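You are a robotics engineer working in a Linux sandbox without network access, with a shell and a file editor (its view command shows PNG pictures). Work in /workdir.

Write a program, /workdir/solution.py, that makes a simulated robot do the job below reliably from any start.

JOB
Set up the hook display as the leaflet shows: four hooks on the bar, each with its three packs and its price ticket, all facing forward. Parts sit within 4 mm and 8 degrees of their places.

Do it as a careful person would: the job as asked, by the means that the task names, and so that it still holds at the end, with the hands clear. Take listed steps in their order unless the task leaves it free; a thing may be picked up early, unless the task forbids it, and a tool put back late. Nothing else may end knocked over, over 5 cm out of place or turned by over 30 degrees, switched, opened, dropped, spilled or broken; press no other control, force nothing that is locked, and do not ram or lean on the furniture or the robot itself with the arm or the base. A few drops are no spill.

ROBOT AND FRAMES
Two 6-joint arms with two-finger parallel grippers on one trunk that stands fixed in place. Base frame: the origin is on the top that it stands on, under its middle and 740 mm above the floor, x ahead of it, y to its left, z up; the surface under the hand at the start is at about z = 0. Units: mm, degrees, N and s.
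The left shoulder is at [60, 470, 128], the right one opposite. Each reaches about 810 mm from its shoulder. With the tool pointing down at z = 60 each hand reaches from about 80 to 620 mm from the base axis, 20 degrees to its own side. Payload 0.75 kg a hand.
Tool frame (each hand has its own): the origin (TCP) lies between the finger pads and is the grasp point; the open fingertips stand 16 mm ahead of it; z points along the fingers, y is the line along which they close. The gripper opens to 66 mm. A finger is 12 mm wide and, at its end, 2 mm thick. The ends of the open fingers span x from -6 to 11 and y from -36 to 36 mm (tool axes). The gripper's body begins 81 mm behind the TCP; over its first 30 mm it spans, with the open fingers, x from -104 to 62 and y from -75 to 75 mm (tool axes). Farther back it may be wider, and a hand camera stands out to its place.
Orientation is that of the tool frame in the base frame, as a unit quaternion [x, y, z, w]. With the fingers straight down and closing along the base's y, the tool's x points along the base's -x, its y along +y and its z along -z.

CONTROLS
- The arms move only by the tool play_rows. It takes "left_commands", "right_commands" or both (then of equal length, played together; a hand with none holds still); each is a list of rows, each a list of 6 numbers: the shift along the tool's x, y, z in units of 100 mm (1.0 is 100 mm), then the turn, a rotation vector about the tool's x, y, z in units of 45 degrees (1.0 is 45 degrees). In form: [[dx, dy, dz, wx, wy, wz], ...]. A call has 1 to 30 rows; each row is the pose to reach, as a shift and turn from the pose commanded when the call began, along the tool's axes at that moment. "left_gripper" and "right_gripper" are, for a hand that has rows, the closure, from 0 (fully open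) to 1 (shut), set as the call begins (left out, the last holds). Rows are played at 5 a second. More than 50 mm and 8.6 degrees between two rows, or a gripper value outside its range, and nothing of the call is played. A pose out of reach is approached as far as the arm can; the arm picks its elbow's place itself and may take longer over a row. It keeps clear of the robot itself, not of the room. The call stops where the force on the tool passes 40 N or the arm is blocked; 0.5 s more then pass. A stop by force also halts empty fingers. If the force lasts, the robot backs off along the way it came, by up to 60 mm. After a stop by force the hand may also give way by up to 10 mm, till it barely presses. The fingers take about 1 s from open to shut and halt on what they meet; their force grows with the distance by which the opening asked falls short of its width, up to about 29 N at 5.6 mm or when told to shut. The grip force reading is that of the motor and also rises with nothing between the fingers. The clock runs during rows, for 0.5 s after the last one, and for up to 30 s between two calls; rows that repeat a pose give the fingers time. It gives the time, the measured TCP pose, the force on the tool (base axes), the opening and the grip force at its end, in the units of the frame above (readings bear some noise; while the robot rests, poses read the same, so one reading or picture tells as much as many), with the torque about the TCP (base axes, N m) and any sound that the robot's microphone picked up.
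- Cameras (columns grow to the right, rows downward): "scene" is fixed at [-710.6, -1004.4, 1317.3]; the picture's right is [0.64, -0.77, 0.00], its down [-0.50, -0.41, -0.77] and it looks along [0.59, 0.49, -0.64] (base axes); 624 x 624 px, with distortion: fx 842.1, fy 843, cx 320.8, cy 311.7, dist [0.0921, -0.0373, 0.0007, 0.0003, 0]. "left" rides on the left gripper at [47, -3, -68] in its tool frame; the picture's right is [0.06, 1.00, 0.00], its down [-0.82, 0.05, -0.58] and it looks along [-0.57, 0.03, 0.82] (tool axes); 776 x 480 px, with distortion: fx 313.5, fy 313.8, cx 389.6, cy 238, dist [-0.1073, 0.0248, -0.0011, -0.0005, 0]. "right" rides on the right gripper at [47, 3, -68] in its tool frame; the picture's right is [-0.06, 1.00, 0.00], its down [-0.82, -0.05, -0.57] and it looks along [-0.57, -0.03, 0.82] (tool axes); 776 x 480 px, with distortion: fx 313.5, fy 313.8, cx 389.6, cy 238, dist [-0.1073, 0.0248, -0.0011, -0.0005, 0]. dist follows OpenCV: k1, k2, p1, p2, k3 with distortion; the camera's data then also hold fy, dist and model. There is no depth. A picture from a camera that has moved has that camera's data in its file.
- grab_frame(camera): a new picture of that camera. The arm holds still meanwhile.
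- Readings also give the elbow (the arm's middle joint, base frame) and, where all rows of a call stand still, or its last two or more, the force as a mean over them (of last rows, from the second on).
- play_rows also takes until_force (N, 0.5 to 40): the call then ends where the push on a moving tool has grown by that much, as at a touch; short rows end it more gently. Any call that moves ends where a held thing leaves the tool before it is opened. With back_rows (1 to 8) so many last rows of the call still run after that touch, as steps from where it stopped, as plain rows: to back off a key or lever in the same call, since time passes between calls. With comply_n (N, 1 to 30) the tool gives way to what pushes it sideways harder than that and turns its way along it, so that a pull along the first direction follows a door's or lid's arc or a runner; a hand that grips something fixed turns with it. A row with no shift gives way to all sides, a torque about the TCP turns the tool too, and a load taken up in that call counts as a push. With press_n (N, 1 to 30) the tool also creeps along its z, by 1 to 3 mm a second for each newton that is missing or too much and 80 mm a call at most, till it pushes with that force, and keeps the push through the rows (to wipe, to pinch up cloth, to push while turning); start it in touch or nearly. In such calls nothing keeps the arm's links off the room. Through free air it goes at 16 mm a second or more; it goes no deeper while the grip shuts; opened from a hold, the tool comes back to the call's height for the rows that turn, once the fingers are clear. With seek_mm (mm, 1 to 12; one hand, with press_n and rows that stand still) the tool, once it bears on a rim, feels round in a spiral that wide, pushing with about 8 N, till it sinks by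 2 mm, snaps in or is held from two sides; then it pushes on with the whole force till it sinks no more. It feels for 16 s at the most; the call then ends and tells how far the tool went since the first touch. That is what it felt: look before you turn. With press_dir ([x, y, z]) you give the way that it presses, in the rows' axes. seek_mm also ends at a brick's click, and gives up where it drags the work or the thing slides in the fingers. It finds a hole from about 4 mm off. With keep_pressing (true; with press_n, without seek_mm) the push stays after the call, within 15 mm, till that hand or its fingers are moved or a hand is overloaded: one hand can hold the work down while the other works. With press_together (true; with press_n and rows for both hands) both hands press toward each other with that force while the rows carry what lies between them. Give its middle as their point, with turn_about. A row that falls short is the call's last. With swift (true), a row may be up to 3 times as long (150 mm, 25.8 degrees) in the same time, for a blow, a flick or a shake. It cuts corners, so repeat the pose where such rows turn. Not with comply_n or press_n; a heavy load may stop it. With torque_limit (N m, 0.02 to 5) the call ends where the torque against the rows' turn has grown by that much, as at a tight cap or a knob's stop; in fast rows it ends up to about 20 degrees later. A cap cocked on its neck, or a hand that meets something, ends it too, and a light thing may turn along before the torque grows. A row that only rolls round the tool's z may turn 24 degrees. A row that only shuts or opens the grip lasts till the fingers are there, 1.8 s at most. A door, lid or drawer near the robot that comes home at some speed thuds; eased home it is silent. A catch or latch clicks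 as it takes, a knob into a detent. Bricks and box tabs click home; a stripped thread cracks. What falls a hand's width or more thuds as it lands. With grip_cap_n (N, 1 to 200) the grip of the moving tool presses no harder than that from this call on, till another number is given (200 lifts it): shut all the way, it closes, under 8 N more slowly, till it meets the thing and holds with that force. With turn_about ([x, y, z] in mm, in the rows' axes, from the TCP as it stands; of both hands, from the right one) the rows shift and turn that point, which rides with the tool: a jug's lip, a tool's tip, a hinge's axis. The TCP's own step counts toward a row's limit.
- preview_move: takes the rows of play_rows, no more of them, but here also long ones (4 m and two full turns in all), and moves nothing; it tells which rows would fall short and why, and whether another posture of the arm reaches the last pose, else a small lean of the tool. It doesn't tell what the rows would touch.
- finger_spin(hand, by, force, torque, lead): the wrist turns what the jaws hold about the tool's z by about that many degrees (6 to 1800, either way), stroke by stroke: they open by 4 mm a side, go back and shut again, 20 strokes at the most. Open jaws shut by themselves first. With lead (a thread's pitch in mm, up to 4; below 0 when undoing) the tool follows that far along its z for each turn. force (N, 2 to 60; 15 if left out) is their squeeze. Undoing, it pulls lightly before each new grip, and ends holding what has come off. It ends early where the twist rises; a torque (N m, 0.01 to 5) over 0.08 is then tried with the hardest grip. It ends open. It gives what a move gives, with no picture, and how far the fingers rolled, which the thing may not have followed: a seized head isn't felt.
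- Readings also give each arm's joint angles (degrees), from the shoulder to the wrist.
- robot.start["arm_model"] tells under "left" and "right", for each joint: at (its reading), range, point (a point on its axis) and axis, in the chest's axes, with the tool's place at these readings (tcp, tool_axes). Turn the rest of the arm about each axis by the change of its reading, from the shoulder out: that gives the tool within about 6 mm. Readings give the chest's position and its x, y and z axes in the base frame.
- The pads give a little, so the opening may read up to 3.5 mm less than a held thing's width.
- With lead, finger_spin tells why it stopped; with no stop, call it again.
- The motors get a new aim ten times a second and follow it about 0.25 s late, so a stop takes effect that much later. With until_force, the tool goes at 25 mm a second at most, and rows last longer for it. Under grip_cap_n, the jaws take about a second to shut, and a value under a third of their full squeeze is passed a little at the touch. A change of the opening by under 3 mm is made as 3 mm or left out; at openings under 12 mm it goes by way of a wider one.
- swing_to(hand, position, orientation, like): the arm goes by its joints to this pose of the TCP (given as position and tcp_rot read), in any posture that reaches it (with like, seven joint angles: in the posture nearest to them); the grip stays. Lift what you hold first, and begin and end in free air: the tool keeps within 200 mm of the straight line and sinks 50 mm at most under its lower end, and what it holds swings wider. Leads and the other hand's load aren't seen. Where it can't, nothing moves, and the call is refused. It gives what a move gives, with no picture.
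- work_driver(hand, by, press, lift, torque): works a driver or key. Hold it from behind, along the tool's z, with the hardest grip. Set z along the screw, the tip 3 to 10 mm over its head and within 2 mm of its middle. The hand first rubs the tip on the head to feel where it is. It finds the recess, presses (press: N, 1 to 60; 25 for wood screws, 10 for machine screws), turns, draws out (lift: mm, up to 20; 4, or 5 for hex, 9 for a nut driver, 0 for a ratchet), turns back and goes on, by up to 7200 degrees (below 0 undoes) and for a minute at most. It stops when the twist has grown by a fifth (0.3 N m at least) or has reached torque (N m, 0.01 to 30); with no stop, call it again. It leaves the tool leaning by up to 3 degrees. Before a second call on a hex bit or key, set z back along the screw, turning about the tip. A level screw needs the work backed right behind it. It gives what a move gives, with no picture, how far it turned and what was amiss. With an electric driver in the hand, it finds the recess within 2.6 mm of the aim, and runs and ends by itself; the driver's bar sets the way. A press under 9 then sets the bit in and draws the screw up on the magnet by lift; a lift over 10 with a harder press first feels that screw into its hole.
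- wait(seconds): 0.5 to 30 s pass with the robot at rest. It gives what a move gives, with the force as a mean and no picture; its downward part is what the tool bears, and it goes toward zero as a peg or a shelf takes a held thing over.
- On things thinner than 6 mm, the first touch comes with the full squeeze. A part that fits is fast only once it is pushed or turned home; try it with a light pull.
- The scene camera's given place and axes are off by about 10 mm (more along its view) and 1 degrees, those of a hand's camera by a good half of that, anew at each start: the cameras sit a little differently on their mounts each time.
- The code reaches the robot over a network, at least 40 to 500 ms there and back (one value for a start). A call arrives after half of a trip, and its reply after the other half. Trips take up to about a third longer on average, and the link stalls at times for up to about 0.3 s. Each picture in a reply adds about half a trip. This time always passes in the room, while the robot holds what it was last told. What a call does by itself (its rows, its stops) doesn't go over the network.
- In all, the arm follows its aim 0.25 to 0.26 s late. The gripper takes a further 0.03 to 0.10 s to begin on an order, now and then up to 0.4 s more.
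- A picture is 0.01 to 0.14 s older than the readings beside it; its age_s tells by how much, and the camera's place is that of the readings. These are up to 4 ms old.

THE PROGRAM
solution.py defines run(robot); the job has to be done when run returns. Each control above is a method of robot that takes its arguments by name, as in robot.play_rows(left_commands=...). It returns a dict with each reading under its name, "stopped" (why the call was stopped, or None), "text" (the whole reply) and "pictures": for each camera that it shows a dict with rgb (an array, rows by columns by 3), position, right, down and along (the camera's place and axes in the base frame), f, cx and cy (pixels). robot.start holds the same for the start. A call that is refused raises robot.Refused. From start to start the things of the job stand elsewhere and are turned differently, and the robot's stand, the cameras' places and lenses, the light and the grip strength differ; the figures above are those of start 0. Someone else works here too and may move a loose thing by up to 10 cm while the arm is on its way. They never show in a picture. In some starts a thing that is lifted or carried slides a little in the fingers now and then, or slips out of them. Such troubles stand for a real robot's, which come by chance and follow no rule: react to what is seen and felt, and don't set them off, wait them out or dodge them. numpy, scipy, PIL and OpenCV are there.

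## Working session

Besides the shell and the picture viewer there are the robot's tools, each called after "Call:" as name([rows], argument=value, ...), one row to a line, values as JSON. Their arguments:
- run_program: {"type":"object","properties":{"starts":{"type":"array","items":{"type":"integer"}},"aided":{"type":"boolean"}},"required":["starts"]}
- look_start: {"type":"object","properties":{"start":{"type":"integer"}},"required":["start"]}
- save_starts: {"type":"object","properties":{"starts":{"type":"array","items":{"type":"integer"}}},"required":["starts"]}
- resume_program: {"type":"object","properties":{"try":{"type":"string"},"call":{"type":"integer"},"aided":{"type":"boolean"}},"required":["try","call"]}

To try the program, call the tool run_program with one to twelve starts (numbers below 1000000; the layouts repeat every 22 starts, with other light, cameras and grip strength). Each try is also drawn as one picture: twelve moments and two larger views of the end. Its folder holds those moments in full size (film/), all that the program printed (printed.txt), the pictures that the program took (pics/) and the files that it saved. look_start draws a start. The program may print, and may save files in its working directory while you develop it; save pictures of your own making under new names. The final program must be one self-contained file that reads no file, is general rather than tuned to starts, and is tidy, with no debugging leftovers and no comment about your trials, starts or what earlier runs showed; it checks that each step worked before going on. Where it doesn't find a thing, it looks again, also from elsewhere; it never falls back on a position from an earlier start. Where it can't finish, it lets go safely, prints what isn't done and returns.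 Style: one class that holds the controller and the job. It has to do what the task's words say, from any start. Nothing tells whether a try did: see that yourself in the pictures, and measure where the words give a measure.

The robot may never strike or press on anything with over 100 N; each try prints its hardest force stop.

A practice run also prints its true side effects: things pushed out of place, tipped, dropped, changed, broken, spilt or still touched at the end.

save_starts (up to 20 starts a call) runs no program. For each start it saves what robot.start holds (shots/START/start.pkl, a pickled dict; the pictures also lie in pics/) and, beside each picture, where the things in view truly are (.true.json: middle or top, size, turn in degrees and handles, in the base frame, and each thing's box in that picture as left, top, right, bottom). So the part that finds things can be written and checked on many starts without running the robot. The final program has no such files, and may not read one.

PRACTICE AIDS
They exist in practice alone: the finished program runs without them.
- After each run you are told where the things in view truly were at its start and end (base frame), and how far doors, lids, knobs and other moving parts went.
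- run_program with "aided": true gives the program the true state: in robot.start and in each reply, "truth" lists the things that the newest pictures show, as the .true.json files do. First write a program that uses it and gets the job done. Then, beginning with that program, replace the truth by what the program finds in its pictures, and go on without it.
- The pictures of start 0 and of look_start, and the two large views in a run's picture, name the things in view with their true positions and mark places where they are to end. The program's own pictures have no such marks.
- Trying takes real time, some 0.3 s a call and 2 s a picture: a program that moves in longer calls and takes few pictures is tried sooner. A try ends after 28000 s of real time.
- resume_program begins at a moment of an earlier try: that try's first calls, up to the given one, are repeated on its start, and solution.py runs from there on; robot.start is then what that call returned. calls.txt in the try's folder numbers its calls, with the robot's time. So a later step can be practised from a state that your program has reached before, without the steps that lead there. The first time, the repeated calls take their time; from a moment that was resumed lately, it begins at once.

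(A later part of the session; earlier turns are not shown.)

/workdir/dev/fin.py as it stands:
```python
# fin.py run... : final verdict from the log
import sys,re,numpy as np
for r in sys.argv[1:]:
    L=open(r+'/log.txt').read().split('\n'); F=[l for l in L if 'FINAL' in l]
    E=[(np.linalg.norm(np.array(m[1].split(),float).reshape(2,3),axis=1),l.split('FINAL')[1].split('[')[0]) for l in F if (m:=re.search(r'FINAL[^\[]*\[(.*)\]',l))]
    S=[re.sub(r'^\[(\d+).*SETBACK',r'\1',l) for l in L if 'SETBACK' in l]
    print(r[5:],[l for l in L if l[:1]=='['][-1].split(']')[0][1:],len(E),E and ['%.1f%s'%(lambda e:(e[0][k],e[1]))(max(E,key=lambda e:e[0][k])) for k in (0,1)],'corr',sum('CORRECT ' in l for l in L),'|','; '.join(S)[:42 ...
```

Call:
run_program(starts=[65,66,67,68,70,72,73,77,80,81,82,85], aided=true)

```text
start 65: the program ran to its end; ended at 1392 s after 758 calls; force stops 0; side effects: none; picture: runs/034_start65/film.png
truly, at the start (base frame, mm): display hook middle [320.0, 531.0, 23.0], turned 109.0 degrees; green price ticket middle [412.0, -328.0, 27.0], turned -90.0 degrees; scourer pack middle [377.0, 78.0, 52.0], turned -172.0 degrees; scourer pack middle [240.0, -391.0, 52.0], turned -152.0 degrees; display hook middle [647.0, 513.0, 23.0], turned 24.0 degrees; blue price ticket middle [412.0, -232.0, 27.0], turned -90.0 degrees; rim block pack middle [207.0, 32.0, 62.0], turned 44.0 degrees; rim block pack middle [290.0, -197.0, 62.0], turned 157.0 degrees; rim block pack middle [442.0, 532.0, 62.0], turned 150.0 degrees; display hook middle [357.0, 410.0, 23.0], turned -71.0 degrees; red price ticket middle [468.0, -328.0, 27.0], turned -90.0 degrees; lint sheet pack middle [341.0, -291.0, 67.0], turned 27.0 degrees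; lint sheet pack middle [570.0, 200.0, 67.0], turned 136.0 degrees; lint sheet pack middle [203.0, 122.0, 67.0], turned -56.0 degrees; display hook middle [317.0, 652.0, 23.0], turned 145.0 degrees; yellow price ticket middle [468.0, -232.0, 27.0], turned -90.0 degrees
truly, at the end (base frame, mm): display hook middle [384.0, 41.0, 196.0], turned -90.0 degrees; green price ticket middle [434.0, 219.0, 232.0], turned -90.0 degrees; scourer pack middle [355.0, 219.0, 147.0], turned -90.0 degrees; scourer pack middle [411.0, 219.0, 147.0], turned -90.0 degrees; scourer pack middle [382.0, 219.0, 147.0], turned -90.0 degrees; display hook middle [384.0, -50.0, 196.0], turned -90.0 degrees; blue price ticket middle [433.0, 130.0, 232.0], turned -89.0 degrees; rim block pack middle [411.0, 130.0, 137.0], turned -90.0 degrees; rim block pack middle [354.0, 130.0, 137.0], turned -90.0 degrees; rim block pack middle [382.0, 130.0, 137.0], turned -90.0 degrees; display hook middle [384.0, 219.0, 196.0], turned -90.0 degrees; red price ticket middle [433.0, 40.0, 232.0], turned -89.0 degrees; lint sheet pack middle [382.0, 41.0, 132.0], turned -90.0 degrees; lint sheet pack middle [354.0, 41.0, 132.0], turned -90.0 degrees; lint sheet pack middle [410.0, 41.0, 132.0], turned -90.0 degrees; display hook middle [384.0, 130.0, 196.0], turned -90.0 degrees
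The display is set up.

start 66: the program ran to its end; ended at 1387 s after 771 calls; force stops 0; side effects: none; picture: runs/034_start66/film.png
truly, at the start (base frame, mm): display hook middle [603.0, 237.0, 23.0], turned -104.0 degrees; green price ticket middle [412.0, -428.0, 27.0], turned -90.0 degrees; scourer pack middle [70.0, -324.0, 52.0], turned -51.0 degrees; scourer pack middle [161.0, -34.0, 52.0], turned -92.0 degrees; scourer pack middle [202.0, -127.0, 52.0], turned 69.0 degrees; display hook middle [269.0, 310.0, 23.0], turned 23.0 degrees; blue price ticket middle [412.0, -332.0, 27.0], turned -90.0 degrees; rim block pack middle [361.0, 434.0, 62.0], turned 140.0 degrees; rim block pack middle [339.0, 0.0, 62.0], turned 133.0 degrees; rim block pack middle [258.0, 432.0, 62.0], turned 94.0 degrees; display hook middle [77.0, 172.0, 23.0], turned -74.0 degrees; red price ticket middle [468.0, -428.0, 27.0], turned -90.0 degrees; lint sheet pack middle [248.0, -274.0, 67.0], turned -112.0 degrees; lint sheet pack middle [153.0, 322.0, 67.0], turned -76.0 degrees; lint sheet pack middle [425.0, 407.0, 67.0], turned 55.0 degrees; display hook middle [302.0, 99.0, 23.0], turned 38.0 degrees
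truly, at the end (base frame, mm): display hook middle [384.0, 31.0, 196.0], turned -90.0 degrees; green price ticket middle [433.0, 121.0, 232.0], turned -90.0 degrees; scourer pack middle [381.0, 120.0, 147.0], turned -90.0 degrees; scourer pack middle [410.0, 120.0, 147.0], turned -90.0 degrees; scourer pack middle [355.0, 120.0, 147.0], turned -90.0 degrees; display hook middle [384.0, -61.0, 196.0], turned -90.0 degrees; blue price ticket middle [433.0, 30.0, 232.0], turned -90.0 degrees; rim block pack middle [353.0, 31.0, 137.0], turned -90.0 degrees; rim block pack middle [382.0, 31.0, 137.0], turned -90.0 degrees; rim block pack middle [410.0, 31.0, 137.0], turned -90.0 degrees; display hook middle [384.0, -149.0, 196.0], turned -90.0 degrees; red price ticket middle [433.0, -61.0, 232.0], turned -91.0 degrees; lint sheet pack middle [409.0, -61.0, 132.0], turned -90.0 degrees; lint sheet pack middle [383.0, -61.0, 132.0], turned -90.0 degrees; lint sheet pack middle [354.0, -61.0, 132.0], turned -90.0 degrees; display hook middle [384.0, 120.0, 196.0], turned -90.0 degrees
The display is set up.

start 67: the program ran to its end; ended at 1312 s after 749 calls; force stops 0; side effects: none; picture: runs/034_start67/film.png
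truly, at the start (base frame, mm): display hook middle [320.0, 439.0, 23.0], turned -81.0 degrees; green price ticket middle [362.0, -378.0, 27.0], turned -90.0 degrees; scourer pack middle [320.0, -93.0, 52.0], turned 78.0 degrees; scourer pack middle [618.0, 314.0, 52.0], turned -78.0 degrees; scourer pack middle [185.0, -135.0, 52.0], turned 164.0 degrees; display hook middle [593.0, 441.0, 23.0], turned 37.0 degrees; blue price ticket middle [362.0, -282.0, 27.0], turned -90.0 degrees; rim block pack middle [291.0, 81.0, 62.0], turned 120.0 degrees; rim block pack middle [336.0, -13.0, 62.0], turned 71.0 degrees; rim block pack middle [279.0, 352.0, 62.0], turned 118.0 degrees; display hook middle [67.0, 287.0, 23.0], turned -172.0 degrees; red price ticket middle [418.0, -378.0, 27.0], turned -90.0 degrees; lint sheet pack middle [179.0, -361.0, 67.0], turned 74.0 degrees; lint sheet pack middle [239.0, -63.0, 67.0], turned -138.0 degrees; lint sheet pack middle [194.0, 570.0, 67.0], turned -150.0 degrees; display hook middle [553.0, 214.0, 23.0], turned 82.0 degrees
truly, at the end (base frame, mm): display hook middle [334.0, 170.0, 196.0], turned -90.0 degrees; green price ticket middle [383.0, 170.0, 232.0], turned -89.0 degrees; scourer pack middle [333.0, 170.0, 147.0], turned -90.0 degrees; scourer pack middle [361.0, 170.0, 147.0], turned -90.0 degrees; scourer pack middle [304.0, 170.0, 147.0], turned -90.0 degrees; display hook middle [334.0, -10.0, 196.0], turned -90.0 degrees; blue price ticket middle [383.0, 80.0, 232.0], turned -89.0 degrees; rim block pack middle [360.0, 80.0, 137.0], turned -90.0 degrees; rim block pack middle [332.0, 80.0, 137.0], turned -90.0 degrees; rim block pack middle [303.0, 80.0, 137.0], turned -90.0 degrees; display hook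 middle [334.0, 80.0, 196.0], turned -90.0 degrees; red price ticket middle [383.0, -10.0, 232.0], turned -90.0 degrees; lint sheet pack middle [359.0, -10.0, 132.0], turned -90.0 degrees; lint sheet pack middle [305.0, -10.0, 132.0], turned -90.0 degrees; lint sheet pack middle [332.0, -10.0, 132.0], turned -90.0 degrees; display hook middle [334.0, -100.0, 196.0], turned -90.0 degrees
The display is set up.

start 68: the program ran to its end; ended at 1383 s after 761 calls; force stops 0; side effects: none; picture: runs/034_start68/film.png
truly, at the start (base frame, mm): display hook middle [235.0, 391.0, 23.0], turned 110.0 degrees; green price ticket middle [412.0, -428.0, 27.0], turned -90.0 degrees; scourer pack middle [228.0, -83.0, 52.0], turned -132.0 degrees; scourer pack middle [173.0, 72.0, 52.0], turned 144.0 degrees; scourer pack middle [156.0, -113.0, 52.0], turned -72.0 degrees; display hook middle [632.0, 121.0, 23.0], turned 26.0 degrees; blue price ticket middle [412.0, -332.0, 27.0], turned -90.0 degrees; rim block pack middle [339.0, 345.0, 62.0], turned -117.0 degrees; rim block pack middle [268.0, 23.0, 62.0], turned 168.0 degrees; rim block pack middle [403.0, 296.0, 62.0], turned -116.0 degrees; display hook middle [389.0, -23.0, 23.0], turned -132.0 degrees; red price ticket middle [468.0, -428.0, 27.0], turned -90.0 degrees; lint sheet pack middle [336.0, -483.0, 67.0], turned 67.0 degrees; lint sheet pack middle [201.0, 153.0, 67.0], turned 164.0 degrees; lint sheet pack middle [590.0, 267.0, 67.0], turned -105.0 degrees; display hook middle [509.0, 26.0, 23.0], turned 18.0 degrees
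truly, at the end (base frame, mm): display hook middle [384.0, -149.0, 196.0], turned -90.0 degrees; green price ticket middle [433.0, 120.0, 232.0], turned -89.0 degrees; scourer pack middle [382.0, 120.0, 147.0], turned -90.0 degrees; scourer pack middle [410.0, 120.0, 147.0], turned -90.0 degrees; scourer pack middle [355.0, 120.0, 147.0], turned -90.0 degrees; display hook middle [384.0, -59.0, 196.0], turned -90.0 degrees; blue price ticket middle [433.0, 29.0, 232.0], turned -90.0 degrees; rim block pack middle [381.0, 29.0, 137.0], turned -90.0 degrees; rim block pack middle [410.0, 29.0, 137.0], turned -90.0 degrees; rim block pack middle [353.0, 29.0, 137.0], turned -90.0 degrees; display hook middle [384.0, 120.0, 196.0], turned -90.0 degrees; red price ticket middle [432.0, -58.0, 232.0], turned -90.0 degrees; lint sheet pack middle [409.0, -59.0, 132.0], turned -90.0 degrees; lint sheet pack middle [381.0, -59.0, 132.0], turned -90.0 degrees; lint sheet pack middle [353.0, -59.0, 132.0], turned -90.0 degrees; display hook middle [384.0, 29.0, 196.0], turned -90.0 degrees
The display is set up.

start 70: the program ran to its end; ended at 1534 s after 825 calls; force stops 0; side effects: none; picture: runs/034_start70/film.png
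truly, at the start (base frame, mm): display hook middle [429.0, 436.0, 23.0], turned 68.0 degrees; green price ticket middle [362.0, -478.0, 27.0], turned -90.0 degrees; scourer pack middle [316.0, -372.0, 52.0], turned -114.0 degrees; scourer pack middle [263.0, 303.0, 52.0], turned 105.0 degrees; scourer pack middle [215.0, -72.0, 52.0], turned -27.0 degrees; display hook middle [445.0, 343.0, 23.0], turned 79.0 degrees; blue price ticket middle [362.0, -382.0, 27.0], turned -90.0 degrees; rim block pack middle [315.0, -110.0, 62.0], turned -111.0 degrees; rim block pack middle [236.0, -609.0, 62.0], turned 103.0 degrees; rim block pack middle [204.0, 381.0, 62.0], turned -30.0 degrees; display hook middle [522.0, 241.0, 15.0], turned 78.0 degrees; red price ticket middle [418.0, -478.0, 27.0], turned -90.0 degrees; lint sheet pack middle [312.0, -194.0, 67.0], turned 122.0 degrees; lint sheet pack middle [185.0, 252.0, 67.0], turned 84.0 degrees; lint sheet pack middle [80.0, 253.0, 67.0], turned 121.0 degrees; display hook middle [596.0, -88.0, 23.0], turned 158.0 degrees
truly, at the end (base frame, mm): display hook middle [334.0, 71.0, 196.0], turned -90.0 degrees; green price ticket middle [384.0, 71.0, 232.0], turned -90.0 degrees; scourer pack middle [331.0, 71.0, 147.0], turned -90.0 degrees; scourer pack middle [361.0, 71.0, 147.0], turned -90.0 degrees; scourer pack middle [304.0, 71.0, 147.0], turned -90.0 degrees; display hook middle [334.0, -110.0, 196.0], turned -90.0 degrees; blue price ticket middle [382.0, -20.0, 232.0], turned -91.0 degrees; rim block pack middle [303.0, -20.0, 137.0], turned -90.0 degrees; rim block pack middle [332.0, -20.0, 137.0], turned -90.0 degrees; rim block pack middle [360.0, -20.0, 137.0], turned -90.0 degrees; display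 hook middle [334.0, -20.0, 196.0], turned -90.0 degrees; red price ticket middle [382.0, -110.0, 232.0], turned -90.0 degrees; lint sheet pack middle [360.0, -110.0, 132.0], turned -90.0 degrees; lint sheet pack middle [332.0, -110.0, 132.0], turned -90.0 degrees; lint sheet pack middle [303.0, -110.0, 132.0], turned -90.0 degrees; display hook middle [334.0, -199.0, 196.0], turned -90.0 degrees
The display is set up.

start 72: the program ran to its end; ended at 1159 s after 641 calls; force stops 0; side effects: none; picture: runs/034_start72/film.png
truly, at the start (base frame, mm): display hook middle [517.0, 462.0, 23.0], turned 149.0 degrees; green price ticket middle [362.0, -478.0, 27.0], turned -90.0 degrees; scourer pack middle [279.0, -443.0, 52.0], turned 153.0 degrees; scourer pack middle [305.0, 64.0, 52.0], turned 78.0 degrees; scourer pack middle [339.0, -35.0, 52.0], turned 60.0 degrees; display hook middle [166.0, 69.0, 23.0], turned -35.0 degrees; blue price ticket middle [362.0, -382.0, 27.0], turned -90.0 degrees; rim block pack middle [190.0, -50.0, 62.0], turned -87.0 degrees; rim block pack middle [486.0, -130.0, 62.0], turned -76.0 degrees; rim block pack middle [246.0, 249.0, 62.0], turned 44.0 degrees; display hook middle [542.0, 14.0, 23.0], turned 100.0 degrees; red price ticket middle [418.0, -478.0, 27.0], turned -90.0 degrees; lint sheet pack middle [374.0, -306.0, 67.0], turned 149.0 degrees; lint sheet pack middle [108.0, 271.0, 67.0], turned -72.0 degrees; lint sheet pack middle [358.0, 381.0, 67.0], turned -83.0 degrees; display hook middle [582.0, 157.0, 23.0], turned 177.0 degrees
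truly, at the end (base frame, mm): display hook middle [334.0, 70.0, 196.0], turned -90.0 degrees; green price ticket middle [383.0, 70.0, 232.0], turned -89.0 degrees; scourer pack middle [303.0, 70.0, 147.0], turned -90.0 degrees; scourer pack middle [360.0, 70.0, 147.0], turned -90.0 degrees; scourer pack middle [332.0, 70.0, 147.0], turned -90.0 degrees; display hook middle [334.0, -110.0, 196.0], turned -90.0 degrees; blue price ticket middle [383.0, -20.0, 232.0], turned -91.0 degrees; rim block pack middle [361.0, -21.0, 137.0], turned -90.0 degrees; rim block pack middle [303.0, -21.0, 137.0], turned -90.0 degrees; rim block pack middle [332.0, -21.0, 137.0], turned -90.0 degrees; display hook middle [334.0, -199.0, 196.0], turned -90.0 degrees; red price ticket middle [383.0, -110.0, 232.0], turned -91.0 degrees; lint sheet pack middle [360.0, -110.0, 132.0], turned -90.0 degrees; lint sheet pack middle [332.0, -110.0, 132.0], turned -90.0 degrees; lint sheet pack middle [305.0, -110.0, 132.0], turned -90.0 degrees; display hook middle [334.0, -21.0, 196.0], turned -90.0 degrees
The display is set up.

start 73: the program ran to its end; ended at 1337 s after 738 calls; force stops 0; side effects: none; picture: runs/034_start73/film.png
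truly, at the start (base frame, mm): display hook middle [43.0, 175.0, 23.0], turned -90.0 degrees; green price ticket middle [412.0, -528.0, 27.0], turned -90.0 degrees; scourer pack middle [504.0, -515.0, 52.0], turned -90.0 degrees; scourer pack middle [120.0, 344.0, 52.0], turned -28.0 degrees; scourer pack middle [514.0, -280.0, 52.0], turned -178.0 degrees; display hook middle [324.0, -41.0, 23.0], turned -11.0 degrees; blue price ticket middle [412.0, -432.0, 27.0], turned -90.0 degrees; rim block pack middle [619.0, 62.0, 62.0], turned 175.0 degrees; rim block pack middle [342.0, 347.0, 62.0], turned 31.0 degrees; display hook middle [528.0, 58.0, 23.0], turned -155.0 degrees; red price ticket middle [468.0, -528.0, 27.0], turned -90.0 degrees; lint sheet pack middle [226.0, -411.0, 67.0], turned 74.0 degrees; lint sheet pack middle [225.0, 100.0, 67.0], turned 93.0 degrees; lint sheet pack middle [357.0, 413.0, 67.0], turned -55.0 degrees; display hook middle [302.0, 183.0, 23.0], turned -30.0 degrees; yellow price ticket middle [468.0, -432.0, 27.0], turned -90.0 degrees
truly, at the end (base frame, mm): display hook middle [384.0, 18.0, 196.0], turned -90.0 degrees; green price ticket middle [433.0, 18.0, 232.0], turned -90.0 degrees; scourer pack middle [381.0, 18.0, 147.0], turned -90.0 degrees; scourer pack middle [411.0, 18.0, 147.0], turned -90.0 degrees; scourer pack middle [353.0, 18.0, 147.0], turned -90.0 degrees; display hook middle [384.0, -250.0, 196.0], turned -90.0 degrees; blue price ticket middle [434.0, -68.0, 232.0], turned -90.0 degrees; rim block pack middle [410.0, -68.0, 137.0], turned -90.0 degrees; rim block pack middle [384.0, -68.0, 137.0], turned -90.0 degrees; rim block pack middle [354.0, -68.0, 137.0], turned -90.0 degrees; display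 hook middle [384.0, -160.0, 196.0], turned -90.0 degrees; red price ticket middle [433.0, -160.0, 232.0], turned -90.0 degrees; lint sheet pack middle [411.0, -160.0, 132.0], turned -90.0 degrees; lint sheet pack middle [355.0, -160.0, 132.0], turned -90.0 degrees; lint sheet pack middle [382.0, -160.0, 132.0], turned -90.0 degrees; display hook middle [384.0, -68.0, 196.0], turned -90.0 degrees
The display is set up.

start 77: the program ran to its end; ended at 1385 s after 709 calls; force stops 0; side effects: none; picture: runs/034_start77/film.png
truly, at the start (base frame, mm): display hook middle [311.0, 441.0, 23.0], turned -171.0 degrees; green price ticket middle [412.0, -428.0, 27.0], turned -90.0 degrees; scourer pack middle [178.0, -397.0, 52.0], turned -92.0 degrees; scourer pack middle [169.0, 214.0, 52.0], turned -12.0 degrees; scourer pack middle [214.0, -57.0, 52.0], turned -155.0 degrees; display hook middle [477.0, 571.0, 23.0], turned 121.0 degrees; blue price ticket middle [412.0, -332.0, 27.0], turned -90.0 degrees; rim block pack middle [321.0, -6.0, 62.0], turned -123.0 degrees; rim block pack middle [308.0, -361.0, 62.0], turned -28.0 degrees; rim block pack middle [278.0, 334.0, 62.0], turned -48.0 degrees; display hook middle [578.0, 144.0, 23.0], turned -50.0 degrees; red price ticket middle [468.0, -428.0, 27.0], turned -90.0 degrees; lint sheet pack middle [331.0, -515.0, 67.0], turned -173.0 degrees; lint sheet pack middle [206.0, 153.0, 67.0], turned -173.0 degrees; lint sheet pack middle [631.0, 467.0, 67.0], turned 170.0 degrees; yellow price ticket middle [468.0, -332.0, 27.0], turned -90.0 degrees
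truly, at the end (base frame, mm): display hook middle [384.0, 119.0, 196.0], turned -90.0 degrees; green price ticket middle [434.0, 119.0, 232.0], turned -89.0 degrees; scourer pack middle [355.0, 119.0, 147.0], turned -90.0 degrees; scourer pack middle [381.0, 119.0, 147.0], turned -90.0 degrees; scourer pack middle [410.0, 119.0, 147.0], turned -90.0 degrees; display hook middle [384.0, -150.0, 196.0], turned -90.0 degrees; blue price ticket middle [433.0, 31.0, 232.0], turned -89.0 degrees; rim block pack middle [382.0, 31.0, 137.0], turned -90.0 degrees; rim block pack middle [355.0, 31.0, 137.0], turned -90.0 degrees; rim block pack middle [411.0, 31.0, 137.0], turned -90.0 degrees; display hook middle [384.0, 31.0, 196.0], turned -90.0 degrees; red price ticket middle [432.0, -59.0, 232.0], turned -90.0 degrees; lint sheet pack middle [410.0, -59.0, 132.0], turned -90.0 degrees; lint sheet pack middle [381.0, -59.0, 132.0], turned -90.0 degrees; lint sheet pack middle [354.0, -59.0, 132.0], turned -90.0 degrees; display hook middle [384.0, -59.0, 196.0], turned -90.0 degrees
The display is set up.

start 80: the program ran to its end; ended at 1317 s after 699 calls; force stops 0; side effects: none; picture: runs/034_start80/film.png
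truly, at the start (base frame, mm): display hook middle [438.0, 346.0, 50.0], turned 89.0 degrees; green price ticket middle [362.0, -478.0, 27.0], turned -90.0 degrees; scourer pack middle [268.0, -496.0, 52.0], turned 1.0 degrees; scourer pack middle [306.0, -18.0, 52.0], turned 142.0 degrees; scourer pack middle [212.0, -278.0, 52.0], turned -70.0 degrees; display hook middle [592.0, 259.0, 23.0], turned 1.0 degrees; blue price ticket middle [362.0, -382.0, 27.0], turned -90.0 degrees; rim block pack middle [231.0, 279.0, 62.0], turned 143.0 degrees; rim block pack middle [200.0, -545.0, 62.0], turned 53.0 degrees; rim block pack middle [76.0, 69.0, 62.0], turned -143.0 degrees; display hook middle [252.0, 441.0, 23.0], turned -150.0 degrees; red price ticket middle [418.0, -478.0, 27.0], turned -90.0 degrees; lint sheet pack middle [217.0, -155.0, 67.0], turned -20.0 degrees; lint sheet pack middle [174.0, 35.0, 67.0], turned 111.0 degrees; lint sheet pack middle [592.0, 384.0, 67.0], turned -85.0 degrees; display hook middle [353.0, 327.0, 23.0], turned 168.0 degrees
truly, at the end (base frame, mm): display hook middle [334.0, -110.0, 196.0], turned -90.0 degrees; green price ticket middle [383.0, 70.0, 232.0], turned -90.0 degrees; scourer pack middle [332.0, 70.0, 147.0], turned -90.0 degrees; scourer pack middle [359.0, 70.0, 147.0], turned -90.0 degrees; scourer pack middle [303.0, 70.0, 147.0], turned -90.0 degrees; display hook middle [334.0, -199.0, 196.0], turned -90.0 degrees; blue price ticket middle [383.0, -19.0, 232.0], turned -91.0 degrees; rim block pack middle [332.0, -19.0, 137.0], turned -90.0 degrees; rim block pack middle [360.0, -19.0, 137.0], turned -90.0 degrees; rim block pack middle [303.0, -19.0, 137.0], turned -90.0 degrees; display hook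 middle [334.0, 70.0, 196.0], turned -90.0 degrees; red price ticket middle [384.0, -110.0, 232.0], turned -91.0 degrees; lint sheet pack middle [361.0, -110.0, 132.0], turned -90.0 degrees; lint sheet pack middle [332.0, -110.0, 132.0], turned -90.0 degrees; lint sheet pack middle [304.0, -110.0, 132.0], turned -90.0 degrees; display hook middle [334.0, -19.0, 196.0], turned -90.0 degrees
The display is set up.

start 81: the program ran to its end; ended at 1210 s after 540 calls; force stops 0; side effects: none; picture: runs/034_start81/film.png
truly, at the start (base frame, mm): display hook middle [173.0, 375.0, 23.0], turned -83.0 degrees; green price ticket middle [412.0, -428.0, 27.0], turned -90.0 degrees; scourer pack middle [-32.0, -340.0, 52.0], turned 1.0 degrees; scourer pack middle [142.0, 70.0, 52.0], turned 99.0 degrees; scourer pack middle [375.0, -21.0, 52.0], turned -70.0 degrees; display hook middle [494.0, 321.0, 23.0], turned 76.0 degrees; blue price ticket middle [412.0, -332.0, 27.0], turned -90.0 degrees; rim block pack middle [386.0, 82.0, 62.0], turned 50.0 degrees; rim block pack middle [248.0, -36.0, 62.0], turned 172.0 degrees; rim block pack middle [340.0, 384.0, 62.0], turned -102.0 degrees; display hook middle [420.0, 501.0, 23.0], turned 156.0 degrees; red price ticket middle [468.0, -428.0, 27.0], turned -90.0 degrees; lint sheet pack middle [232.0, -274.0, 67.0], turned 172.0 degrees; lint sheet pack middle [79.0, 311.0, 67.0], turned 99.0 degrees; display hook middle [261.0, 61.0, 23.0], turned -1.0 degrees; yellow price ticket middle [468.0, -332.0, 27.0], turned -90.0 degrees
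truly, at the end (base frame, mm): display hook middle [384.0, -60.0, 196.0], turned -90.0 degrees; green price ticket middle [412.0, -428.0, 27.0], turned -90.0 degrees; scourer pack middle [354.0, 120.0, 147.0], turned -90.0 degrees; scourer pack middle [411.0, 120.0, 147.0], turned -90.0 degrees; scourer pack middle [382.0, 120.0, 147.0], turned -90.0 degrees; display hook middle [384.0, 30.0, 196.0], turned -90.0 degrees; blue price ticket middle [412.0, -332.0, 27.0], turned -90.0 degrees; rim block pack middle [410.0, 30.0, 137.0], turned -90.0 degrees; rim block pack middle [354.0, 30.0, 137.0], turned -90.0 degrees; rim block pack middle [382.0, 30.0, 137.0], turned -90.0 degrees; display hook middle [384.0, 120.0, 196.0], turned -90.0 degrees; red price ticket middle [468.0, -428.0, 27.0], turned -90.0 degrees; lint sheet pack middle [410.0, -60.0, 132.0], turned -90.0 degrees; lint sheet pack middle [382.0, -60.0, 132.0], turned -90.0 degrees; lint sheet pack middle [354.0, -60.0, 132.0], turned -90.0 degrees; display hook middle [384.0, -149.0, 196.0], turned -90.0 degrees
crash dev cap

start 82: the program ran to its end; ended at 1255 s after 657 calls; force stops 0; side effects: none; picture: runs/034_start82/film.png
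truly, at the start (base frame, mm): display hook middle [512.0, 446.0, 23.0], turned 62.0 degrees; green price ticket middle [412.0, -528.0, 27.0], turned -90.0 degrees; scourer pack middle [224.0, -406.0, 13.0], turned 70.0 degrees; scourer pack middle [213.0, -45.0, 52.0], turned -160.0 degrees; scourer pack middle [248.0, -290.0, 52.0], turned -84.0 degrees; display hook middle [560.0, -48.0, 23.0], turned -135.0 degrees; blue price ticket middle [412.0, -432.0, 27.0], turned -90.0 degrees; rim block pack middle [524.0, 263.0, 62.0], turned 20.0 degrees; rim block pack middle [354.0, -164.0, 62.0], turned 2.0 degrees; rim block pack middle [350.0, 214.0, 62.0], turned 25.0 degrees; display hook middle [232.0, 415.0, 23.0], turned -143.0 degrees; red price ticket middle [468.0, -528.0, 27.0], turned -90.0 degrees; lint sheet pack middle [279.0, -609.0, 67.0], turned 31.0 degrees; lint sheet pack middle [370.0, 143.0, 67.0], turned 42.0 degrees; lint sheet pack middle [140.0, 281.0, 67.0], turned 151.0 degrees; display hook middle [355.0, -67.0, 23.0], turned -121.0 degrees
truly, at the end (base frame, mm): display hook middle [384.0, -250.0, 196.0], turned -90.0 degrees; green price ticket middle [433.0, 19.0, 232.0], turned -90.0 degrees; scourer pack middle [353.0, 19.0, 147.0], turned -90.0 degrees; scourer pack middle [382.0, 19.0, 147.0], turned -90.0 degrees; scourer pack middle [410.0, 19.0, 147.0], turned -90.0 degrees; display hook middle [384.0, -160.0, 196.0], turned -90.0 degrees; blue price ticket middle [433.0, -68.0, 232.0], turned -91.0 degrees; rim block pack middle [355.0, -69.0, 137.0], turned -90.0 degrees; rim block pack middle [409.0, -69.0, 137.0], turned -90.0 degrees; rim block pack middle [382.0, -69.0, 137.0], turned -90.0 degrees; display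 hook middle [384.0, 19.0, 196.0], turned -90.0 degrees; red price ticket middle [433.0, -159.0, 232.0], turned -90.0 degrees; lint sheet pack middle [410.0, -160.0, 132.0], turned -90.0 degrees; lint sheet pack middle [381.0, -160.0, 132.0], turned -90.0 degrees; lint sheet pack middle [354.0, -160.0, 132.0], turned -90.0 degrees; display hook middle [384.0, -69.0, 196.0], turned -90.0 degrees
The display is set up.

start 85: the program ran to its end; ended at 693 s after 282 calls; force stops 0; side effects: none; picture: runs/034_start85/film.png
truly, at the start (base frame, mm): display hook middle [453.0, 449.0, 23.0], turned 175.0 degrees; green price ticket middle [412.0, -378.0, 27.0], turned -90.0 degrees; scourer pack middle [293.0, -281.0, 52.0], turned 155.0 degrees; scourer pack middle [306.0, 169.0, 52.0], turned -47.0 degrees; scourer pack middle [273.0, 39.0, 52.0], turned 53.0 degrees; display hook middle [212.0, 452.0, 23.0], turned 167.0 degrees; blue price ticket middle [412.0, -282.0, 27.0], turned -90.0 degrees; rim block pack middle [646.0, 260.0, 62.0], turned 128.0 degrees; rim block pack middle [178.0, -192.0, 62.0], turned 111.0 degrees; rim block pack middle [411.0, 341.0, 62.0], turned 37.0 degrees; display hook middle [422.0, 221.0, 56.0], turned 79.0 degrees; red price ticket middle [468.0, -378.0, 27.0], turned -90.0 degrees; lint sheet pack middle [347.0, -17.0, 67.0], turned 180.0 degrees; lint sheet pack middle [236.0, 279.0, 67.0], turned -179.0 degrees; lint sheet pack middle [553.0, 446.0, 67.0], turned 168.0 degrees; display hook middle [340.0, 421.0, 23.0], turned -71.0 degrees
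truly, at the end (base frame, mm): display hook middle [384.0, -9.0, 196.0], turned -90.0 degrees; green price ticket middle [412.0, -378.0, 27.0], turned -90.0 degrees; scourer pack middle [293.0, -281.0, 52.0], turned 155.0 degrees; scourer pack middle [154.0, 206.0, 52.0], turned -75.0 degrees; scourer pack middle [105.0, 78.0, 52.0], turned -63.0 degrees; display hook middle [384.0, 80.0, 196.0], turned -90.0 degrees; blue price ticket middle [412.0, -282.0, 27.0], turned -90.0 degrees; rim block pack middle [646.0, 260.0, 62.0], turned 128.0 degrees; rim block pack middle [178.0, -192.0, 62.0], turned 111.0 degrees; rim block pack middle [411.0, 341.0, 62.0], turned 37.0 degrees; display hook middle [422.0, 221.0, 56.0], turned 79.0 degrees; red price ticket middle [468.0, -378.0, 27.0], turned -90.0 degrees; lint sheet pack middle [180.0, -22.0, 67.0], turned -123.0 degrees; lint sheet pack middle [236.0, 279.0, 67.0], turned -179.0 degrees; lint sheet pack middle [553.0, 446.0, 67.0], turned 168.0 degrees; display hook middle [385.0, 170.0, 198.0], turned -90.0 degrees
crash dev cap
```

```bash
cd /workdir; python dev/fin.py runs/034*; for r in runs/034*; do echo "== $r"; grep -h "SETBACK\|NO MOVE\|CORRECT" $r/log.txt | cut -c1-170; done
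```

```text
034_start65 758 t1392 r2172 c298 20 ['3.1 blue pack 3 ', '2.6 hook 4 '] corr 2 | 95 a hook slipped out of the left hand; 247 a green pack slipped out of the left hand
034_start66 771 t1387 r2000 c219 20 ['3.4 blue pack 3 ', '2.5 red ticket '] corr 5 | 506 a red pack slipped out of the left hand
034_start67 749 t1312 r2098 c279 20 ['3.2 green pack 3 ', '5.1 yellow ticket '] corr 5 | 225 a hook slipped out of the left hand
034_start68 761 t1383 r2071 c255 20 ['3.0 red ticket ', '5.2 red ticket '] corr 4 | 
034_start70 825 t1534 r2298 c329 20 ['3.2 yellow pack 3 ', '4.0 red ticket '] corr 3 | 
034_start72 641 t1159 r1724 c190 20 ['3.1 blue pack 3 ', '4.6 hook 3 '] corr 0 | 
034_start73 738 t1337 r2054 c253 20 ['3.8 blue pack 3 ', '3.3 blue ticket '] corr 3 | 
034_start77 709 t1385 r2130 c287 20 ['3.1 blue pack 3 ', '3.3 red ticket '] corr 1 | 102 the hook cannot be put down as it is held; 108 the hook cannot be put down as it is held
034_start80 699 t1316 r2006 c244 20 ['3.3 green pack 3 ', '2.1 hook 3 '] corr 6 | 150 the fingers missed a hook
034_start81 540 t1210 r2049 c411 0 [] corr 1 | 
034_start82 657 t1255 r1783 c182 20 ['3.7 yellow pack 3 ', '2.7 yellow ticket '] corr 1 | 
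034_start85 282 t692 r1282 c230 0 [] corr 0 | 252 a hook does not show clearly
== runs/034_start65
[95 t283 r790 c142] SETBACK a hook slipped out of the left hand
[247 t538 r1124 c174] SETBACK a green pack slipped out of the left hand
[313 t655 r1283 c196] CORRECT yellow pack 1 [-1.8 -0.7 -1.  -0.  -1.  -0.1]
[316 t658 r1286 c196]   CORRECTED yellow pack 1 [-1.7 -0.8 -0.9 -0.  -1.1 -0. ] | true display hook [384.0, -50.0, 196.0] yaw -90.0 tilt 2
[338 t697 r1332 c201] CORRECT yellow pack 1 [-1.8 -0.8 -1.  -0.  -1.   0. ]
[349 t712 r1348 c203]   CORRECTED yellow pack 1 [-0.8 -0.9 -0.8 -0.1 -1.1  0.2] | true display hook [384.0, -50.0, 196.0] yaw -90.0 tilt 2
== runs/034_start66
[229 t458 r875 c105] CORRECT hook 4 [ 0.5 -1.5 -1.6 -0.  -1.3  0.1]
[241 t474 r894 c107]   CORRECTED hook 4 [ 0.5 -0.2 -1.7  0.  -0.8  0.3] | true display hook [385.0, -150.0, 198.0] yaw -90.0 tilt 1
[429 t808 r1296 c148] CORRECT red pack 2 [-2.4 -1.  -1.5 -0.4  0.2  0.4]
[432 t813 r1301 c149]   CORRECTED red pack 2 [-1.6 -1.4 -1.7 -0.4  0.3 -0.2] | true lint sheet pack [380.0, -61.0, 132.0] yaw -90.0 tilt 1
[458 t854 r1349 c153] CORRECT red pack 2 [-2.  -1.7 -2.  -0.4  0.6 -0.2]
[471 t872 r1368 c156]   CORRECTED red pack 2 [ 0.9 -1.2 -1.7  0.   0.   0.1] | true lint sheet pack [383.0, -61.0, 132.0] yaw -90.0 tilt 0
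[506 t945 r1437 c162] SETBACK a red pack slipped out of the left hand
[690 t1255 r1834 c202] CORRECT red pack 3 [ 1.9 -1.1 -2.4 -0.  -0.1  0.2]
[706 t1278 r1859 c204]   CORRECTED red pack 3 [ 0.7 -0.9 -2.6 -0.1  0.  -0.1] | true lint sheet pack [354.0, -61.0, 132.0] yaw -90.0 tilt 0
[706 t1278 r1859 c204] CORRECT yellow pack 3 [ 2.1  0.4 -2.4 -0.2  0.   0.3]
[717 t1293 r1877 c206]   CORRECTED yellow pack 3 [-0.8  0.3 -2.7 -0.1 -0.3 -0. ] | true display hook [384.0, -149.0, 196.0] yaw -90.0 tilt 2
== runs/034_start67
[202 t426 r962 c147] CORRECT hook 3 [-0.2  1.5 -1.7  0.  -2.2  0.1]
[214 t439 r977 c149]   CORRECTED hook 3 [ 0.1 -0.3 -1.7 -0.1 -1.4  0.2] | true display hook [335.0, -9.0, 197.0] yaw -90.0 tilt 1
[225 t456 r996 c151] SETBACK a hook slipped out of the left hand
[271 t544 r1133 c180] CORRECT hook 3 [ 0.2  1.3 -1.7 -0.  -1.5 -0.3]
[289 t564 r1158 c182]   CORRECTED hook 3 [-0.1 -1.2 -1.7  0.  -1.5  0.1] | true display hook [334.0, -11.0, 196.0] yaw -90.0 tilt 2
[289 t564 r1158 c182] CORRECT hook 3 [-0.1 -1.2 -1.7  0.  -1.5  0.1]
[301 t577 r1174 c183]   CORRECTED hook 3 [-0.2 -0.8 -1.7  0.  -1.  -0. ] | true display hook [335.0, -11.0, 197.0] yaw -90.0 tilt 1
[544 t994 r1680 c233] CORRECT yellow pack 3 [-1.9  0.4 -2.2 -0.2  0.2  0.2]
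[559 t1011 r1701 c235]   CORRECTED yellow pack 3 [-1.6  0.2 -2.  -0.1 -0.   0.5] | true display hook [334.0, -100.0, 196.0] yaw -90.0 tilt 2
[644 t1135 r1872 c254] CORRECT blue pack 3 [ 2.9 -1.3 -2.9  0.3  0.2  0.2]
[657 t1154 r1894 c256]   CORRECTED blue pack 3 [ 0.3 -0.3 -2.9 -0.  -0.2 -0.5] | true rim block pack [303.0, 80.0, 137.0] yaw -90.0 tilt 0
== runs/034_start68
[202 t434 r912 c127] CORRECT hook 4 [-0.4  1.6 -1.7  0.1 -2.2 -0.1]
[214 t451 r933 c129]   CORRECTED hook 4 [ 0.5 -0.2 -1.7  0.  -0.6 -0.2] | true display hook [385.0, -150.0, 198.0] yaw -90.0 tilt 0
[258 t536 r1048 c152] CORRECT hook 3 [ 0.2  1.3 -1.7 -0.1 -1.5 -0.6]
[261 t542 r1054 c153]   CORRECTED hook 3 [ 0.2  0.9 -1.7 -0.  -1.4 -0.3] | true display hook [384.0, -59.0, 197.0] yaw -90.0 tilt 2
[261 t542 r1054 c153] CORRECT hook 4 [ 1.2 -1.5 -1.4 -0.1 -0.6  0.1]
[275 t558 r1074 c154]   CORRECTED hook 4 [ 0.3  0.5 -1.7 -0.2 -0.6  0.3] | true display hook [385.0, -149.0, 198.0] yaw -90.0 tilt 1
[743 t1348 r2036 c250] CORRECT green pack 3 [-2.3 -0.3 -2.8  0.2  0.   0.3]
[756 t1370 r2059 c252]   CORRECTED green pack 3 [ 0.6 -0.5 -2.7  0.   0.1  0. ] | true scourer pack [355.0, 120.0, 147.0] yaw -90.0 tilt 0
== runs/034_start70
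[181 t465 r986 c178] CORRECT hook 1 [-0.2 -1.3 -1.7 -0.1 -1.  -0.2]
[194 t481 r1005 c180]   CORRECTED hook 1 [ 0.6 -0.9 -1.6 -0.  -0.4  0.2] | true display hook [335.0, 70.0, 198.0] yaw -90.0 tilt 0
[357 t783 r1405 c228] CORRECT hook 3 [ 0.4 -1.5 -1.7 -0.  -0.6 -0. ]
[369 t798 r1421 c230]   CORRECTED hook 3 [-0.2 -0.1 -1.7 -0.  -1.5  0.1] | true display hook [334.0, -110.0, 196.0] yaw -90.0 tilt 2
[369 t798 r1421 c230] CORRECT hook 1 [ 0.4  1.6 -1.6  0.  -0.7 -0.3]
[382 t817 r1441 c232]   CORRECTED hook 1 [ 0.1  0.4 -1.7 -0.2 -1.2  0.1] | true display hook [335.0, 71.0, 197.0] yaw -90.0 tilt 1
== runs/034_start72
== runs/034_start73
[250 t511 r1043 c146] CORRECT hook 2 [ 0.2  1.2 -1.6 -0.  -1.5 -0.7]
[253 t516 r1049 c147]   CORRECTED hook 2 [ 0.2  0.8 -1.6  0.  -1.1 -0.4] | true display hook [385.0, -69.0, 197.0] yaw -90.0 tilt 1
[478 t912 r1513 c194] CORRECT red pack 2 [-2.2  1.5 -1.7 -0.4  0.3  1.1]
[483 t923 r1523 c195]   CORRECTED red pack 2 [-0.1  0.7 -1.4 -0.7  0.2  0. ] | true lint sheet pack [382.0, -161.0, 132.0] yaw -90.0 tilt 1
[648 t1191 r1859 c228] CORRECT yellow pack 3 [ 1.9 -1.  -2.6 -0.3 -0.2 -0. ]
[661 t1214 r1883 c231]   CORRECTED yellow pack 3 [-0.1  0.1 -2.5 -0.3 -0.3 -0.1] | true display hook [384.0, -250.0, 196.0] yaw -90.0 tilt 2
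== runs/034_start77
[102 t286 r754 c130] SETBACK the hook cannot be put down as it is held
[108 t309 r795 c135] SETBACK the hook cannot be put down as it is held
[263 t597 r1188 c187] CORRECT hook 3 [-0.3  1.5 -1.8 -0.1 -2.1 -0.8]
[266 t603 r1195 c187]   CORRECTED hook 3 [-0.4  1.1 -1.7 -0.  -1.8 -0.4] | true display hook [384.0, -59.0, 196.0] yaw -90.0 tilt 2
== runs/034_start80
[142 t338 r774 c107] CORRECT hook 1 [ 0.6  1.1 -1.5  0.1 -1.3 -0.4]
[150 t348 r786 c108] SETBACK the fingers missed a hook
[243 t544 r1067 c148] CORRECT hook 1 [ 0.3  1.3 -1.6 -0.  -1.3  0. ]
[256 t564 r1090 c150]   CORRECTED hook 1 [-0.4 -0.2 -1.8 -0.2 -1.9  0.1] | true display hook [334.0, 70.0, 196.0] yaw -90.0 tilt 2
[256 t564 r1090 c150] CORRECT hook 3 [ 0.1 -1.8 -1.6 -0.  -1.6 -0.1]
[269 t584 r1113 c152]   CORRECTED hook 3 [-0.3  0.1 -1.8 -0.1 -2.1 -0.1] | true display hook [334.0, -110.0, 196.0] yaw -90.0 tilt 2
[431 t882 r1461 c187] CORRECT green pack 2 [-2.4  0.4 -1.2  0.2 -0.6 -0.2]
[443 t897 r1478 c188]   CORRECTED green pack 2 [-0.7  0.4 -1.3  0.2 -0.7  0. ] | true scourer pack [331.0, 70.0, 147.0] yaw -90.0 tilt 0
[589 t1134 r1778 c218] CORRECT blue pack 3 [ 1.8  0.2 -2.5 -0.1 -0.3 -0.4]
[605 t1156 r1804 c220]   CORRECTED blue pack 3 [-0.3  1.3 -2.4  0.1 -0.1  0.3] | true rim block pack [303.0, -19.0, 137.0] yaw -90.0 tilt 0
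[605 t1156 r1804 c220] CORRECT red pack 3 [ 1.8 -1.2 -2.5  0.1 -0.2 -0.5]
[617 t1173 r1822 c221]   CORRECTED red pack 3 [-0.2  0.1 -2.9  0.  -0.7 -0.2] | true lint sheet pack [304.0, -110.0, 132.0] yaw -90.0 tilt 0
== runs/034_start81
[176 t541 r1235 c285] CORRECT hook 2 [-0.4  1.3 -1.9 -0.  -2.3 -0.1]
[188 t557 r1253 c287]   CORRECTED hook 2 [-0.3 -0.9 -1.7  0.1 -1.1  0. ] | true display hook [385.0, 30.0, 197.0] yaw -90.0 tilt 1
[540 t1210 r2039 c403] NO MOVE for ['yellow pack 3'] missing []
[540 t1210 r2049 c411] NO MOVE for ['yellow pack 3'] missing []
== runs/034_start82
[109 t236 r533 c67] CORRECT hook 2 [ 0.9  1.2 -1.6 -0.  -0.6 -0. ]
[121 t254 r555 c69]   CORRECTED hook 2 [ 0.3  0.7 -1.7  0.  -1.3  0.1] | true display hook [385.0, -69.0, 197.0] yaw -90.0 tilt 1
== runs/034_start85
[252 t632 r1199 c212] SETBACK a hook does not show clearly
[282 t692 r1280 c228] NO MOVE for ['hook 4'] missing []
[282 t692 r1282 c230] NO MOVE for ['hook 4'] missing []
```

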